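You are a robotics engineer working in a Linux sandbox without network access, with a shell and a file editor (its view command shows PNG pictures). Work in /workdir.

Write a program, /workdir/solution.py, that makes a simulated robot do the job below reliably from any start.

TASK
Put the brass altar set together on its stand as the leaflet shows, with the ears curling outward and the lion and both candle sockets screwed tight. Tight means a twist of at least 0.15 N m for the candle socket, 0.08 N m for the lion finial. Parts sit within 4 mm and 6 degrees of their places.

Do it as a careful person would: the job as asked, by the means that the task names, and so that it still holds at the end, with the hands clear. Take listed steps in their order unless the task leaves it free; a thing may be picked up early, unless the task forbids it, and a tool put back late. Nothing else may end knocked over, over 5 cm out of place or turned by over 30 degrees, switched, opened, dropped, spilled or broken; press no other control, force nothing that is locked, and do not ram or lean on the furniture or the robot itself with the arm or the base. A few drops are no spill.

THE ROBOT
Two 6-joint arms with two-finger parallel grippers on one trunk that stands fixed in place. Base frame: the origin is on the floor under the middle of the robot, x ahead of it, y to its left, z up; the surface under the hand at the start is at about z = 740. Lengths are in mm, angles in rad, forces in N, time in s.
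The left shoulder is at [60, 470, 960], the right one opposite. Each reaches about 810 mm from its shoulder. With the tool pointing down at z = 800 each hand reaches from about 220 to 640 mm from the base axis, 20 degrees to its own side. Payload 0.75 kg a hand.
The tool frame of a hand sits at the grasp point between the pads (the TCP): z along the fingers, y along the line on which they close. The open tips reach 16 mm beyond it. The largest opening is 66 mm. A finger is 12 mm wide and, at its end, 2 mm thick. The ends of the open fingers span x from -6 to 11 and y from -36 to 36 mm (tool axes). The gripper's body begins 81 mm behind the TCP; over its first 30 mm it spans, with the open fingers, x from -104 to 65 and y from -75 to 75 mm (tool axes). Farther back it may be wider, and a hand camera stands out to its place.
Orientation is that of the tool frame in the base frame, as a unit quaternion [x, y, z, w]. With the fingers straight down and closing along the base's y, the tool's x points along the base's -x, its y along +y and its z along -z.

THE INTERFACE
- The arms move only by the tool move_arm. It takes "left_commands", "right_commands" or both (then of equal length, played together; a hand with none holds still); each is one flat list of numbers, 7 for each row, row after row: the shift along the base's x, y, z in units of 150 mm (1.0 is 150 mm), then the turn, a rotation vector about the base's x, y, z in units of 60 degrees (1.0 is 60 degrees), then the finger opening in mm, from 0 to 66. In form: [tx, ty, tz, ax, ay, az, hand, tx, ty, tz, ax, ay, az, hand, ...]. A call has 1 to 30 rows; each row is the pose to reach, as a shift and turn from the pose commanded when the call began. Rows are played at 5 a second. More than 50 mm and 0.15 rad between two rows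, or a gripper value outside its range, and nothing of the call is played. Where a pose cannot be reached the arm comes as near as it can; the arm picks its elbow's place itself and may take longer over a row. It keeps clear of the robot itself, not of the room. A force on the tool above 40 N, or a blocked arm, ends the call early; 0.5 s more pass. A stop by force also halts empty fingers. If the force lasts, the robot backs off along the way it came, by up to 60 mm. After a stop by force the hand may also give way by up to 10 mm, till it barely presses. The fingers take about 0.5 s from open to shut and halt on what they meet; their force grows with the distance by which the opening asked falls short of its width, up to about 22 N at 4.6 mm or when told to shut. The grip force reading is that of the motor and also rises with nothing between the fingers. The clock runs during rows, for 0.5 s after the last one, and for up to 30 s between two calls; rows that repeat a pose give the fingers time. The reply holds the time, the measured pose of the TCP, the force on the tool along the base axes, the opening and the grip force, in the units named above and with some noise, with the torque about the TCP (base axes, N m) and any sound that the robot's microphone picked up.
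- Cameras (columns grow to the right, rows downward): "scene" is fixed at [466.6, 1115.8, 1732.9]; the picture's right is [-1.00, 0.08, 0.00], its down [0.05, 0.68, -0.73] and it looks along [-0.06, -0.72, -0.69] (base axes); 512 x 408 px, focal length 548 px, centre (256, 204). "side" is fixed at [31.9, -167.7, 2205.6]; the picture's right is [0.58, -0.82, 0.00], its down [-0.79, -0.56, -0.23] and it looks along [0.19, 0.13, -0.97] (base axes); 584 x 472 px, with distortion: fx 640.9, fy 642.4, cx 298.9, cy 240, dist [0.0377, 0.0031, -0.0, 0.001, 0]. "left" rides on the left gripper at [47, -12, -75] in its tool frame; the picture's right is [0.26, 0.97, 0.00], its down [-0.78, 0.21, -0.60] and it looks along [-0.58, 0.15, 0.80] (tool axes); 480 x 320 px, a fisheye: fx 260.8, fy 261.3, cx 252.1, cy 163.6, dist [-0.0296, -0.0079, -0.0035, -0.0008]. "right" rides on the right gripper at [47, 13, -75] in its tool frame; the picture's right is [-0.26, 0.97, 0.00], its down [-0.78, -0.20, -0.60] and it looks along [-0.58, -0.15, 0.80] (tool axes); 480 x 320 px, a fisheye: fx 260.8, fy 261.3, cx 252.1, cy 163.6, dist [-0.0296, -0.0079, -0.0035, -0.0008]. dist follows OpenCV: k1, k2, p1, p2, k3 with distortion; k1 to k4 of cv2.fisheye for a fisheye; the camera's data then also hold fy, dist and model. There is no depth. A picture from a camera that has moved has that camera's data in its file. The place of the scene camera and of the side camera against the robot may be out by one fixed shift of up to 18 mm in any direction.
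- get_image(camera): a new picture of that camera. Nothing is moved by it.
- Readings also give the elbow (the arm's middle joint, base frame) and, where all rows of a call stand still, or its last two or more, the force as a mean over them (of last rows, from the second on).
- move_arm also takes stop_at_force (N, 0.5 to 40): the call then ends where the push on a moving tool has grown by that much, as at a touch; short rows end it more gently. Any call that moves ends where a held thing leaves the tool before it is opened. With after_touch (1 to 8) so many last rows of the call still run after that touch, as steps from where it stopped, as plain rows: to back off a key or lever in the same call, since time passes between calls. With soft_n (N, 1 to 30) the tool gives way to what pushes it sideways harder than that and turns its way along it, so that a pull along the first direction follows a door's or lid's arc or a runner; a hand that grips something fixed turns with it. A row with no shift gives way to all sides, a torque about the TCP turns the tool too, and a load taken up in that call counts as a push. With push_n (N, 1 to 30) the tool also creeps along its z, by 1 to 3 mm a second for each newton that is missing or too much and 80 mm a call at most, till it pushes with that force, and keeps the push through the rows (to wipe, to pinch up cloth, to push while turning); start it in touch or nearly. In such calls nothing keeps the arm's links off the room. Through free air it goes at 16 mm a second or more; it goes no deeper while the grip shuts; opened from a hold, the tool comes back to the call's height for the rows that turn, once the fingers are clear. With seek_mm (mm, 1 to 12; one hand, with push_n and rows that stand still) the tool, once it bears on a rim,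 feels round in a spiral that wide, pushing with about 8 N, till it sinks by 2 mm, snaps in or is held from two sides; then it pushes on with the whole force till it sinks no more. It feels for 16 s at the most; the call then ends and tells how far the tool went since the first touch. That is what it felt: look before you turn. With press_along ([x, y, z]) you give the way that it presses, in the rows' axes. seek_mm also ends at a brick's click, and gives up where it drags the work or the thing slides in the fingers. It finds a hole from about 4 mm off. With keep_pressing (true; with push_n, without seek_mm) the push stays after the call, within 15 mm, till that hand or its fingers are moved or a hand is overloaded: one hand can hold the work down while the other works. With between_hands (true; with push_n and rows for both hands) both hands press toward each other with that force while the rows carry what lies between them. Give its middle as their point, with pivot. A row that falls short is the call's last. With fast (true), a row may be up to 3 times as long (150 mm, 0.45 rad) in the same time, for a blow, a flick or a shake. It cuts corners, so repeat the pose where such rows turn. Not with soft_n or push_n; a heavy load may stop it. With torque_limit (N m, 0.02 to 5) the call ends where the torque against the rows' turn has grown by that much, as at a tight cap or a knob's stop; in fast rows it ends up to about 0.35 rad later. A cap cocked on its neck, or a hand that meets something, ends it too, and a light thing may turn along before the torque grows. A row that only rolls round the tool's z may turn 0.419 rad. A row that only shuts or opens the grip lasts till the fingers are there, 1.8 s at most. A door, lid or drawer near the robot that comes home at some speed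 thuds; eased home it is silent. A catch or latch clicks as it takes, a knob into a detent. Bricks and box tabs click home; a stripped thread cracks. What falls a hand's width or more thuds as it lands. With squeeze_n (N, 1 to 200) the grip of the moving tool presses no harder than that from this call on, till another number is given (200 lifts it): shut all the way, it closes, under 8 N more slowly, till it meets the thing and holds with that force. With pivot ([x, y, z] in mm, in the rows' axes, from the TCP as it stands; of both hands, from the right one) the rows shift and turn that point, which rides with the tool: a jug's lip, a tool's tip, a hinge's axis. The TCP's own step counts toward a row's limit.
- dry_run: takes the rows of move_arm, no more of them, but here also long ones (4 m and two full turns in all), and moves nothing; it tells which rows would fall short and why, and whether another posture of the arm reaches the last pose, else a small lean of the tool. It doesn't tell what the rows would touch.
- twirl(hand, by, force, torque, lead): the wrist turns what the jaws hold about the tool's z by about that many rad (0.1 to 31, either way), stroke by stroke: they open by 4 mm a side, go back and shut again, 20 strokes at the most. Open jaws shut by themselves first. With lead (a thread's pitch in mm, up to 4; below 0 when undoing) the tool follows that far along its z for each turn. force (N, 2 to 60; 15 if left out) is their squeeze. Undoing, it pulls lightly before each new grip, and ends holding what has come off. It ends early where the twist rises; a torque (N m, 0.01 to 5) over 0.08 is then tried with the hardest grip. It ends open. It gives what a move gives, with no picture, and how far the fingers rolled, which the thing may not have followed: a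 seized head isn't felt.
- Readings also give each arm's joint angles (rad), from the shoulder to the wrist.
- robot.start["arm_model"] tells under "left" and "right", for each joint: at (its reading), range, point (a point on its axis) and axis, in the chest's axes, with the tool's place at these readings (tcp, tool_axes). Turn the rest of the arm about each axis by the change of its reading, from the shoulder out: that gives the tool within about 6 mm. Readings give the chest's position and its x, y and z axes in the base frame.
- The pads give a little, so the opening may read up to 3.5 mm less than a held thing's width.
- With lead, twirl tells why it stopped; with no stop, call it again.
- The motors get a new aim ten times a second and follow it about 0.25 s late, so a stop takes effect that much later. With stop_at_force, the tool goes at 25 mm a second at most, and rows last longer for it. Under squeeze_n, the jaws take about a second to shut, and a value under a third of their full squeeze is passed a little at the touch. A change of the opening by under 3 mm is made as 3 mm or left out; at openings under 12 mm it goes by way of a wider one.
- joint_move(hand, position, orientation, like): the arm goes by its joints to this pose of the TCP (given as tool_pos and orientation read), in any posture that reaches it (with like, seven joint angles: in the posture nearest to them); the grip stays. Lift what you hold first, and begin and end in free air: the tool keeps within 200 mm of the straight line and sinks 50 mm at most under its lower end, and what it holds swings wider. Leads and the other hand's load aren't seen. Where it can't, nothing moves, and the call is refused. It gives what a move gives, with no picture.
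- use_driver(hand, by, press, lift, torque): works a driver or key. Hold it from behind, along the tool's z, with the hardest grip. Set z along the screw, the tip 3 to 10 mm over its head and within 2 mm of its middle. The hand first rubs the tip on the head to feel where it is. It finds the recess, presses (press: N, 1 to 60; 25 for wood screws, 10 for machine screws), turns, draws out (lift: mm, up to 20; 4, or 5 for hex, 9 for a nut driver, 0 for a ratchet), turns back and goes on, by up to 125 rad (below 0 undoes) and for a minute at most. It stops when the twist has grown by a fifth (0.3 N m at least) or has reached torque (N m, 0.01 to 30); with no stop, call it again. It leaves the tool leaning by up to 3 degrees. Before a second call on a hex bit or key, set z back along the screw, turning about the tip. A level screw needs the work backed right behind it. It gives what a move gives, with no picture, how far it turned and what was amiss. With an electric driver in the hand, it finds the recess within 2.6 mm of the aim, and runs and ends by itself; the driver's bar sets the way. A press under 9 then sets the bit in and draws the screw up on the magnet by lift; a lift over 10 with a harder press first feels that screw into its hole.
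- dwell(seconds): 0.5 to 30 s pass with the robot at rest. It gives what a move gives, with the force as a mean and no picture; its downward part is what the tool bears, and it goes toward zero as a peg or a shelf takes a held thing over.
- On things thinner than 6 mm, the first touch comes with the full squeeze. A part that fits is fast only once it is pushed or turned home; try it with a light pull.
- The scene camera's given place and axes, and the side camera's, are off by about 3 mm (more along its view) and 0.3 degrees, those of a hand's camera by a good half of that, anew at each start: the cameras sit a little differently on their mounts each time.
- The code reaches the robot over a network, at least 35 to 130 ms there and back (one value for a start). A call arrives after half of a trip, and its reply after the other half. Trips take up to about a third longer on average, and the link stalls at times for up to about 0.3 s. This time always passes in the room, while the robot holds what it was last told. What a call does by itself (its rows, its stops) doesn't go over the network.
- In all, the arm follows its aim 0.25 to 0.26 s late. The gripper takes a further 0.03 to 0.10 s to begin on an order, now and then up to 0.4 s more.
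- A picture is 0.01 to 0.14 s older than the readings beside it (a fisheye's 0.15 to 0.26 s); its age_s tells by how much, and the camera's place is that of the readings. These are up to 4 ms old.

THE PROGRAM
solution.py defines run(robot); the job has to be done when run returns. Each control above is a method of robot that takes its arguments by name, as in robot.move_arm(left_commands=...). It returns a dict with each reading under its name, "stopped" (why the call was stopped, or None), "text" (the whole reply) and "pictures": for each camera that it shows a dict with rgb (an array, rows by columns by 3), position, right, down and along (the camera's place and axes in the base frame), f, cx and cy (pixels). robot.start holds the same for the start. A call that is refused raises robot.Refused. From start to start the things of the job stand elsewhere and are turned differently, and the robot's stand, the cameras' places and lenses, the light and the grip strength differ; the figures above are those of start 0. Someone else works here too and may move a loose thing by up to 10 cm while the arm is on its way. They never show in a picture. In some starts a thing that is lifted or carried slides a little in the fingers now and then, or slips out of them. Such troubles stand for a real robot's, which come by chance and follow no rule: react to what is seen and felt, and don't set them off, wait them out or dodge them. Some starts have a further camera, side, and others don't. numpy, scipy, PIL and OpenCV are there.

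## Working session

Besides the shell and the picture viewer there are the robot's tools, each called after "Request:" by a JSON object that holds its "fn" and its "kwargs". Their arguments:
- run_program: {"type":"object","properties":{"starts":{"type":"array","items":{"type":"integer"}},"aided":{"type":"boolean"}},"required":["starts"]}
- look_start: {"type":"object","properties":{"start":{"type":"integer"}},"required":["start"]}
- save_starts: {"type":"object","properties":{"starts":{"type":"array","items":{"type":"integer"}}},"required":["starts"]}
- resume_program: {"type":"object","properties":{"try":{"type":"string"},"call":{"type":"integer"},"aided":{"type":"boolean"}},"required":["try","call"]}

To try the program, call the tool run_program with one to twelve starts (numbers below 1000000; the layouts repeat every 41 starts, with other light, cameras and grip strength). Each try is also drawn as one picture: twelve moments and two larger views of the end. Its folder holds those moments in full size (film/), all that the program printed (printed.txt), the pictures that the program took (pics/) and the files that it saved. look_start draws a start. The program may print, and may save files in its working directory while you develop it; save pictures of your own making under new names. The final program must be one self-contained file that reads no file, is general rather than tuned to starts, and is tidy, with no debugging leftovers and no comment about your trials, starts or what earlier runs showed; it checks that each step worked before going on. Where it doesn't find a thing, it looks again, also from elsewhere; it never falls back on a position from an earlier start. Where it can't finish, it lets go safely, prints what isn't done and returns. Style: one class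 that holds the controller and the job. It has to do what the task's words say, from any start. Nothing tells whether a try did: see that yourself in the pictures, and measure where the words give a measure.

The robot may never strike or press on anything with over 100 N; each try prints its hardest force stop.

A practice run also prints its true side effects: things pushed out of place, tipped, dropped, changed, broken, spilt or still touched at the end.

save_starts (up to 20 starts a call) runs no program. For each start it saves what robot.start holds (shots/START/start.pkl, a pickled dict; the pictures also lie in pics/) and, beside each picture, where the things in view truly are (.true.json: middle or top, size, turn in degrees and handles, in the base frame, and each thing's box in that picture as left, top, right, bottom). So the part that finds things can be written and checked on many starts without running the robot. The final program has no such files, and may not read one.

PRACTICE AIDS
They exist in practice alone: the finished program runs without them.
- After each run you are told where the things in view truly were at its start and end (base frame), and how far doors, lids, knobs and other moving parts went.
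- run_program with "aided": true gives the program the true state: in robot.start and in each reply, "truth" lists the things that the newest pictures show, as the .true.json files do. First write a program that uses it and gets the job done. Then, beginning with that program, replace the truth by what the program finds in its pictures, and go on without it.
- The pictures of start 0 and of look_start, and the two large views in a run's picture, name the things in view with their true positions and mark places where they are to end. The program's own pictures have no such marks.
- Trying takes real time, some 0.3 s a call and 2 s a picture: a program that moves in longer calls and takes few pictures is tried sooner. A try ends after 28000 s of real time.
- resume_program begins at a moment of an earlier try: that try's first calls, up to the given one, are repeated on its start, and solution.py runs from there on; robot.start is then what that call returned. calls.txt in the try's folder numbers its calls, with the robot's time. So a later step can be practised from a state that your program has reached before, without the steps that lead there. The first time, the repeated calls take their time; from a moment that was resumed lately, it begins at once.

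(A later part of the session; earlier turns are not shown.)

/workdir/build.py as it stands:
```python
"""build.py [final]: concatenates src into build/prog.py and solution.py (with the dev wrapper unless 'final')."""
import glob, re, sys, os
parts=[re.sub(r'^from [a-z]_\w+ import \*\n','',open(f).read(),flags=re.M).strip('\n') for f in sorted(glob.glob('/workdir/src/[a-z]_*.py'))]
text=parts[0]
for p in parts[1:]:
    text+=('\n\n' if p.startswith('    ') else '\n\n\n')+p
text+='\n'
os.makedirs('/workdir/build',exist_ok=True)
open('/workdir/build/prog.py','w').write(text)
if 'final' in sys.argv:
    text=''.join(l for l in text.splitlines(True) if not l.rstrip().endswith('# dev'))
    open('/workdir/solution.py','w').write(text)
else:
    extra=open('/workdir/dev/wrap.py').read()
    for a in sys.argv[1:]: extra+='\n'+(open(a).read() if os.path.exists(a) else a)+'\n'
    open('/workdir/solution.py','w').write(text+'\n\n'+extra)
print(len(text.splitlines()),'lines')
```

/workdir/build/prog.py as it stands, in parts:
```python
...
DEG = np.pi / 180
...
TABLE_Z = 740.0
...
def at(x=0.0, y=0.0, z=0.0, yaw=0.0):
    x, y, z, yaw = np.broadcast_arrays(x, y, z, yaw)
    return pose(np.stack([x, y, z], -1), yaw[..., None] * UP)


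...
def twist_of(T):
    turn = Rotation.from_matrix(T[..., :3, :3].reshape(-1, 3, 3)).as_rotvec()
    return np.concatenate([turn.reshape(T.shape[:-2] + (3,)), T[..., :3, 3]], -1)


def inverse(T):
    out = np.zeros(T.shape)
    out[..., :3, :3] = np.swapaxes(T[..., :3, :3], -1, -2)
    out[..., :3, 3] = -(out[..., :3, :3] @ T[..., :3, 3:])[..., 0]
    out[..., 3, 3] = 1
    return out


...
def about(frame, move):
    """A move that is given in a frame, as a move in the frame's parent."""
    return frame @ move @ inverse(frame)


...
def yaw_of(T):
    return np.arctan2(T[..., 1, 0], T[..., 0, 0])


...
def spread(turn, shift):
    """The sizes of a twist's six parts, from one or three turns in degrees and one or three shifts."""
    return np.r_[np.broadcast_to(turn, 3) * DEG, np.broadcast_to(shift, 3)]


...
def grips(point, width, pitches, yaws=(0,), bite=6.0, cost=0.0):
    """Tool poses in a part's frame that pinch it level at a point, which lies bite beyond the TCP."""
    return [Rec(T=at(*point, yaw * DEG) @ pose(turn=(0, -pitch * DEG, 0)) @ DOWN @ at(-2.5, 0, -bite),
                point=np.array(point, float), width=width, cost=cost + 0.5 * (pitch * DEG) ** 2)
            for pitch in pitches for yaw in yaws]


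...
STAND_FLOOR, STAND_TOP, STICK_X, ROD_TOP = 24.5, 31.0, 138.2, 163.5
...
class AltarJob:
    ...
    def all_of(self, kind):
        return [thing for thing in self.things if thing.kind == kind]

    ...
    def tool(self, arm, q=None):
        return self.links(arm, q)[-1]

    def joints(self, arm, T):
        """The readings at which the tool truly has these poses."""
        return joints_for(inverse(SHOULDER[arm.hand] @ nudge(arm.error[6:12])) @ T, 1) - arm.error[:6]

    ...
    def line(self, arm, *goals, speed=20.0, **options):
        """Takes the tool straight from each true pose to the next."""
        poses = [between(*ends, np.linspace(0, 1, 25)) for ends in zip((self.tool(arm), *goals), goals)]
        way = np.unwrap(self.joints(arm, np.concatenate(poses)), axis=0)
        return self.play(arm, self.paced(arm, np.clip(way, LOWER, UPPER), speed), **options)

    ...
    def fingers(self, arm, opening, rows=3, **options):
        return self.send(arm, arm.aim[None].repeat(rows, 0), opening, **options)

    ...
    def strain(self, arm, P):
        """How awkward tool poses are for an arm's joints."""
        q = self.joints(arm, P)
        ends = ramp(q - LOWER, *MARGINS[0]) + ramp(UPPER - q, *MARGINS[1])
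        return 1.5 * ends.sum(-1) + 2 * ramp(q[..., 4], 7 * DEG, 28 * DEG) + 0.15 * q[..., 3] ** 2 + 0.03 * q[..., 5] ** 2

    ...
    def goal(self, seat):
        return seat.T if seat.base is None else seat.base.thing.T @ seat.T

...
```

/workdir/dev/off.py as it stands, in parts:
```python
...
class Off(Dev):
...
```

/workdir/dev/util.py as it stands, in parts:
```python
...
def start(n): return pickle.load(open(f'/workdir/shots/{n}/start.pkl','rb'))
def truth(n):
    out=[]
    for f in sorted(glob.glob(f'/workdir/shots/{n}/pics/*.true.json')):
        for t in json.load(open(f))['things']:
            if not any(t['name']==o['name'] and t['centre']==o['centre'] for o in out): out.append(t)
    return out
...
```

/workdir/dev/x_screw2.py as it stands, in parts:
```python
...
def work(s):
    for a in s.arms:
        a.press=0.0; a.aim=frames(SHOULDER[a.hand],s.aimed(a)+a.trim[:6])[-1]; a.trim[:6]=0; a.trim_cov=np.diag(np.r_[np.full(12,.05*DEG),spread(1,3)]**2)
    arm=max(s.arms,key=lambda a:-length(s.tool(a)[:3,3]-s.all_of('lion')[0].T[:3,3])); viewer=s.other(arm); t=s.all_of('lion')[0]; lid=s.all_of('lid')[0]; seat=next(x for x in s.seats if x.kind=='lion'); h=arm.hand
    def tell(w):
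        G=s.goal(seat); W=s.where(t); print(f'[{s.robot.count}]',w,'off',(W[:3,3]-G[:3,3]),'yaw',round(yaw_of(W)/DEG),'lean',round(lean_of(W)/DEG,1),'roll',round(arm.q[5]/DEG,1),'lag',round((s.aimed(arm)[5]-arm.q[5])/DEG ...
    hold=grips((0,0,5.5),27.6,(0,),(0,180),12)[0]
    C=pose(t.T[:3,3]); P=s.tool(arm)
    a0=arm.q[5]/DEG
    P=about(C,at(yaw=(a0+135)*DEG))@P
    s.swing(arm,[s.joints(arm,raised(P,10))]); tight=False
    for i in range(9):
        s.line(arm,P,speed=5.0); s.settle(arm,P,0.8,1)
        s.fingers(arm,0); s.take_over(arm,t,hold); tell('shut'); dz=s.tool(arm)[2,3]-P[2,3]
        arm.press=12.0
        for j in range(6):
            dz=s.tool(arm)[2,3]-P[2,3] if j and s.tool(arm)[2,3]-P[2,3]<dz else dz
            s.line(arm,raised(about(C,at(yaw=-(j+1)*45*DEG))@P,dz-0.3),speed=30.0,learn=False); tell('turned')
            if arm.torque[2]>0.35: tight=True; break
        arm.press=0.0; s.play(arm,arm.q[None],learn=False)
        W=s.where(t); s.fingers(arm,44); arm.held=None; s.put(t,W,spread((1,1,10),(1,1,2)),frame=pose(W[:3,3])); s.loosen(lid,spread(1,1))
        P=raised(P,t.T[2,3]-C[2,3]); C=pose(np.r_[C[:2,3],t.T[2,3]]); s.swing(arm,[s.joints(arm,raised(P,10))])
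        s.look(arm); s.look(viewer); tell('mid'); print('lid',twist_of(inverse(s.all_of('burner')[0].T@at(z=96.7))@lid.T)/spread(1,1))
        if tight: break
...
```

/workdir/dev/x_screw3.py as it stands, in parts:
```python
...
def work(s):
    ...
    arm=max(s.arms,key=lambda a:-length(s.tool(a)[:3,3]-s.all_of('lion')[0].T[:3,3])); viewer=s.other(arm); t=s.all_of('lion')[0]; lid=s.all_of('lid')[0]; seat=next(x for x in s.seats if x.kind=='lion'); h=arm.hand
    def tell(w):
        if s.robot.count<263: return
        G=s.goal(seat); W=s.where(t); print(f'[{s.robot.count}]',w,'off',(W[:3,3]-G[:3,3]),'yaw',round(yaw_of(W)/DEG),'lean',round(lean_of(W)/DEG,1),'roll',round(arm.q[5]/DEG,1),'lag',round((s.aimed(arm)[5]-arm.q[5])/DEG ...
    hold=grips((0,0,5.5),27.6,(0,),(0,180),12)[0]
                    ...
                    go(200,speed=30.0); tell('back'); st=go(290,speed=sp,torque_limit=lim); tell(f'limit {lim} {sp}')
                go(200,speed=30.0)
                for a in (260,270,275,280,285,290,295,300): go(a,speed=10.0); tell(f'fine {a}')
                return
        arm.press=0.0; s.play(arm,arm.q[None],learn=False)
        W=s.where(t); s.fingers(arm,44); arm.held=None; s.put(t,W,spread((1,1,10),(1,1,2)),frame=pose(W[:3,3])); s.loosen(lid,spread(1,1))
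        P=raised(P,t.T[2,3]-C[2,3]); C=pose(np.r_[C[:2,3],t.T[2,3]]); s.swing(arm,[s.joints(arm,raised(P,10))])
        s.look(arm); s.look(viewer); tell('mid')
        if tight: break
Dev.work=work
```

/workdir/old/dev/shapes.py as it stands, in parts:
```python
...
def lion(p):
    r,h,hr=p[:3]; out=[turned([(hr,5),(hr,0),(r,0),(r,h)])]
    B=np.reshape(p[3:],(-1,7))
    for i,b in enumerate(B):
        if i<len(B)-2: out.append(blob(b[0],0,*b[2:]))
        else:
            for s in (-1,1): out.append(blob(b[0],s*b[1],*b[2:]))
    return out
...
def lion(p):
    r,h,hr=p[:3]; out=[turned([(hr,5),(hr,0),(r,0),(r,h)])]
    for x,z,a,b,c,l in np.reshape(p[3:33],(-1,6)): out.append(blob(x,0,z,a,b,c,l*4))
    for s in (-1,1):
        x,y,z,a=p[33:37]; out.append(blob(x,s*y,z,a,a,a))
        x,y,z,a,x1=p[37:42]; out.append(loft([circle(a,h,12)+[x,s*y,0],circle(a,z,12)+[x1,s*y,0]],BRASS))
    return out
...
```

View /workdir/v/a.png

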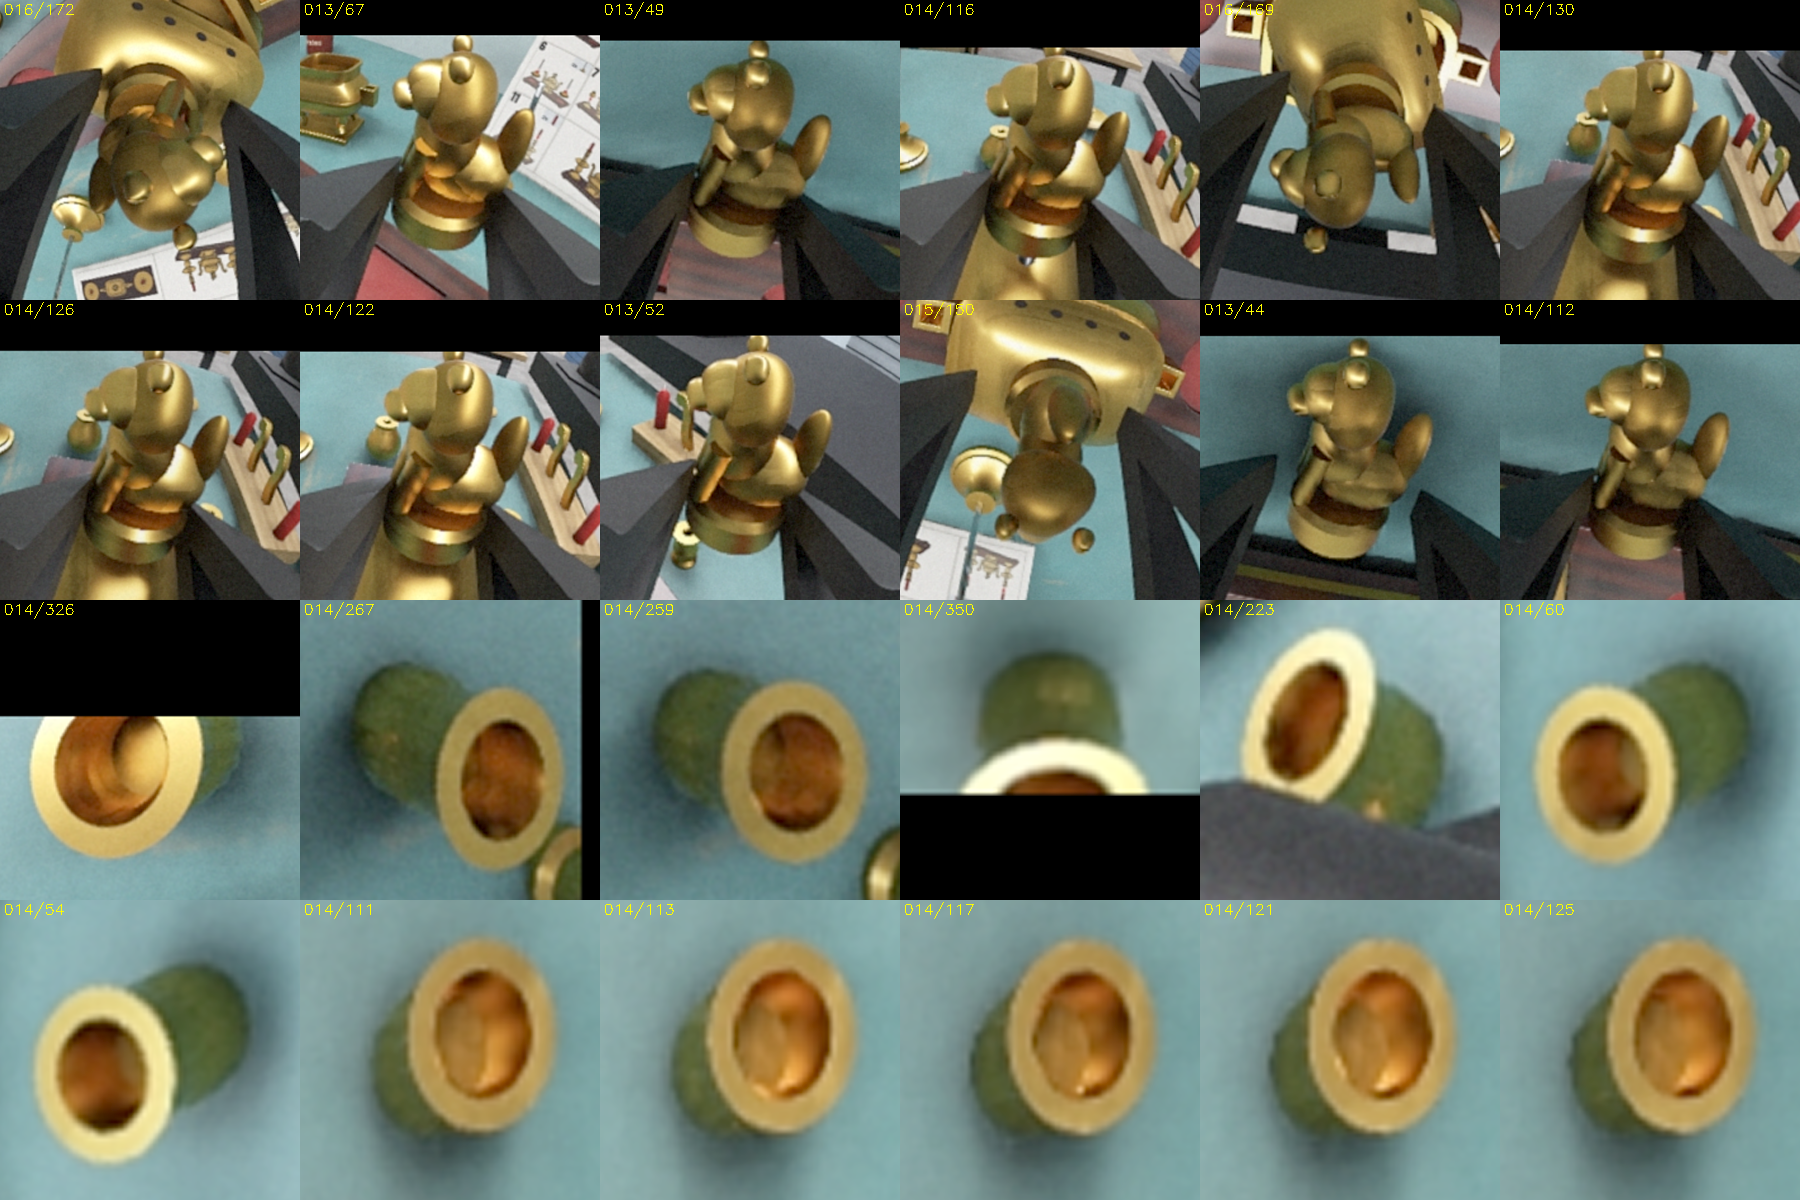

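```bash
cd /workdir
python - <<'EOF'
p='dev/x_screw2.py'; s=open(p).read()
s=s.replace("""        if tight: break
""","""        if s.robot.count==270:
            for a in range(0,140,9):
                s.line(arm,about(C,at(yaw=-a*DEG))@P,speed=15.0,opening=40,rest=1); s.fingers(arm,0); print(a,'rel',round(yaw_of(inverse(t.T)@s.tool(arm))/DEG),'gap',arm.gap,'M',arm.torque[2],'z',round(s.tool(arm)[2,3]-s.goal(seat)[2,3],1)); s.fingers(arm,40,2)
            return
""")
s=s.replace("def tell(w):\n","def tell(w):\n        if s.robot.count<270: return\n").replace("; print('lid',twist_of(inverse(s.all_of('burner')[0].T@at(z=96.7))@lid.T)/spread(1,1))","")
open('dev/x_screw3.py','w').write(s)
EOF
python build.py "RESUME=('015_start19',152,'018_start19',270)" dev/x_screw3.py
cd dev; export OMP_NUM_THREADS=1; cat > t1.py <<'EOF'
from plan1 import *
for n in range(41):
    class R: start=start(n)
    job=Off(R); ts=[t for t in truth(n) if t['name']=='altar stand'][0]; S=at(*ts['centre'][:2],TABLE_Z,ts['yaw']*DEG); out=f'{n} {ts["centre"][:2]} {ts["yaw"]:.0f}: '
    for x,z in ((0,160),(-STICK_X,195),(STICK_X,195)):
        best={}
        for arm in job.arms:
            for pitch in (0,8,-8,15,-15,25,-25,35,-35,45,-45,60,-60):
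                P=S@at(x,0,z)@at(yaw=-np.arange(144)*5*DEG)@grips((0,0,0),26,(pitch,),bite=10)[0].T
                q=job.joints(arm,P); ok=job.strain(arm,P)<2.5; run=m=0
                for k in range(144):
                    run=run+1 if ok[k] and (k==0 or abs(q[k]-q[k-1]).max()<20*DEG) else 0; m=max(m,run)
                best[arm.hand[0],pitch]=(m-1)*5
        k=max(best,key=lambda k:best[k]-abs(k[1])); out+=f' {k[0]}{k[1]}:{best[k]}'
    print(out)
EOF
python t1.py
```

```text
1515 lines
0 [383.0, 108.0] -93:  l0:335 l0:335 r0:335
1 [558.0, 25.0] -90:  l45:100 l15:150 r35:135
2 [406.0, 88.0] -89:  l0:335 l0:335 r0:335
3 [391.0, 124.0] -90:  l0:335 l0:335 r0:335
4 [399.0, 15.0] -95:  l0:335 l0:335 r0:335
5 [481.0, 34.0] -92:  l25:140 l0:335 r0:335
6 [438.0, 141.0] -94:  l0:335 l0:335 l25:145
7 [408.0, 43.0] -90:  l0:335 l0:335 r0:335
8 [500.0, 22.0] -90:  l35:130 l0:335 r0:335
9 [564.0, 140.0] -83:  l25:150 l0:335 l45:70
10 [426.0, 115.0] -92:  l0:335 l0:335 r8:170
11 [569.0, 294.0] 93:  l0:335 l35:145 l0:335
12 [417.0, 99.0] -90:  l0:335 l0:335 r0:335
13 [417.0, 34.0] -91:  l0:335 l0:335 r0:335
14 [415.0, 0.0] -90:  l15:165 l0:335 r0:335
15 [565.0, 100.0] -90:  l35:130 l0:335 r45:100
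16 [425.0, 22.0] 90:  l0:335 r0:335 l0:335
17 [505.0, 54.0] -85:  l25:135 l0:335 r25:140
18 [508.0, 12.0] -92:  l35:115 l0:335 r0:335
19 [415.0, 50.0] -90:  l0:335 l0:335 r0:335
20 [515.0, 50.0] -90:  l25:125 l0:335 r25:150
21 [396.0, -9.0] -91:  r0:335 l0:335 r0:335
22 [464.0, 67.0] -91:  l0:335 l0:335 r0:335
23 [451.0, 10.0] -90:  l25:150 l0:335 r0:335
24 [414.0, 99.0] -90:  l0:335 l0:335 r0:335
25 [366.0, 151.0] -91:  l0:335 l0:335 l0:335
26 [409.0, 154.0] 93:  l0:335 l15:170 l0:335
27 [465.0, 50.0] -90:  l8:175 l0:335 r0:335
28 [512.0, 188.0] -91:  l0:335 l0:335 l35:135
29 [418.0, 141.0] -89:  l0:335 l0:335 l25:155
30 [515.0, 100.0] -90:  l15:170 l0:335 r35:120
31 [488.0, 31.0] -91:  l25:130 l0:335 r0:335
32 [398.0, 116.0] -94:  l0:335 l0:335 r0:335
33 [461.0, 44.0] -93:  l8:170 l0:335 r0:335
34 [515.0, 0.0] -90:  l45:115 l0:335 r0:335
35 [461.0, 227.0] -95:  l0:335 l0:335 l0:335
36 [407.0, 110.0] -89:  l0:335 l0:335 r0:335
37 [475.0, 74.0] -88:  l0:335 l0:335 r15:155
38 [448.0, 116.0] -96:  l0:335 l0:335 r15:150
39 [470.0, 57.0] 99:  l8:180 r15:155 l0:335
40 [508.0, 174.0] -87:  l0:335 l0:335 l35:120
```

Request:
{"fn": "resume_program", "kwargs": {"try": "018_start19", "call": 270}}

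```text
start 19: the program ran to its end; ended at 666 s after 48 calls; force stops 0; side effects: none; picture: runs/020_start19/film.png
truly, at the start (base frame, mm): altar stand middle [415.0, 50.0, 755.0], turned -90.0 degrees; candlestick foot middle [588.0, 35.0, 822.0], turned -6.0 degrees; brass baluster middle [244.0, 511.0, 763.0], turned 40.0 degrees; wax catcher middle [266.0, 247.0, 753.0], turned -87.0 degrees; brass sleeve middle [342.0, 394.0, 760.0], turned 4.0 degrees; altar candle middle [227.0, -97.0, 781.0], turned -84.0 degrees; candlestick foot middle [562.0, -184.0, 822.0], turned 34.0 degrees; brass baluster middle [445.0, -203.0, 763.0], turned 152.0 degrees; wax catcher middle [325.0, -368.0, 753.0], turned 56.0 degrees; brass sleeve middle [317.0, -89.0, 760.0], turned -97.0 degrees; altar candle middle [244.0, -256.0, 781.0], turned -84.0 degrees; brass incense burner middle [562.0, 279.0, 791.0], turned -70.0 degrees; burner ear middle [233.0, -156.0, 787.0], turned -84.0 degrees; burner ear middle [239.0, -212.0, 787.0], turned -84.0 degrees; burner lid middle [471.0, -411.0, 761.0], turned 87.0 degrees; candle socket middle [295.0, 354.0, 756.0], turned 174.0 degrees
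truly, at the end (base frame, mm): altar stand middle [415.0, 50.0, 755.0], turned -90.0 degrees; candlestick foot middle [588.0, 35.0, 822.0], turned -6.0 degrees; brass baluster middle [244.0, 511.0, 763.0], turned 40.0 degrees; wax catcher middle [266.0, 247.0, 753.0], turned -87.0 degrees; brass sleeve middle [342.0, 394.0, 760.0], turned 4.0 degrees; altar candle middle [227.0, -97.0, 781.0], turned -84.0 degrees; candlestick foot middle [562.0, -184.0, 822.0], turned 34.0 degrees; brass baluster middle [445.0, -203.0, 763.0], turned 152.0 degrees; wax catcher middle [325.0, -368.0, 753.0], turned 56.0 degrees; brass sleeve middle [317.0, -89.0, 760.0], turned -97.0 degrees; altar candle middle [244.0, -256.0, 781.0], turned -84.0 degrees; brass incense burner middle [415.0, 51.0, 815.0], turned -90.0 degrees; burner ear middle [233.0, -156.0, 787.0], turned -84.0 degrees; burner ear middle [239.0, -212.0, 787.0], turned -84.0 degrees; burner lid middle [415.0, 52.0, 881.0], turned -93.0 degrees; candle socket middle [295.0, 354.0, 756.0], turned 174.0 degrees
[270] mid off [-0.9  -0.05 -0.61] yaw -1 lean 1.2 roll -135.0 lag -0.69 F [ 0.04 -0.35 -0.87] M [ 0.   -0.06 -0.04] gap 44.3
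0 rel -91 gap 29.4 M 0.01 z 24.5
9 rel -100 gap 30.2 M 0.21 z 18.4
18 rel -110 gap 32.4 M 0.12 z 20.0
27 rel -119 gap 32.7 M 0.1 z 18.5
36 rel -127 gap 32.7 M 0.08 z 21.0
45 rel -136 gap 27.3 M -0.1 z 18.6
54 rel -146 gap 25.4 M 0.04 z 19.1
63 rel -154 gap 25.4 M 0.07 z 19.0
72 rel -163 gap 26.7 M 0.05 z 19.6
81 rel -172 gap 27.3 M 0.08 z 20.6
90 rel 179 gap 27.0 M 0.11 z 18.1
99 rel 170 gap 25.4 M 0.02 z 18.5
108 rel 161 gap 25.9 M 0.04 z 19.4
117 rel 152 gap 27.8 M 0.13 z 18.2
126 rel 143 gap 30.5 M 0.13 z 18.5
135 rel 134 gap 32.4 M 0.12 z 18.9
== 318 t=666 cpu=2 end
wall 58 in calls 56
```

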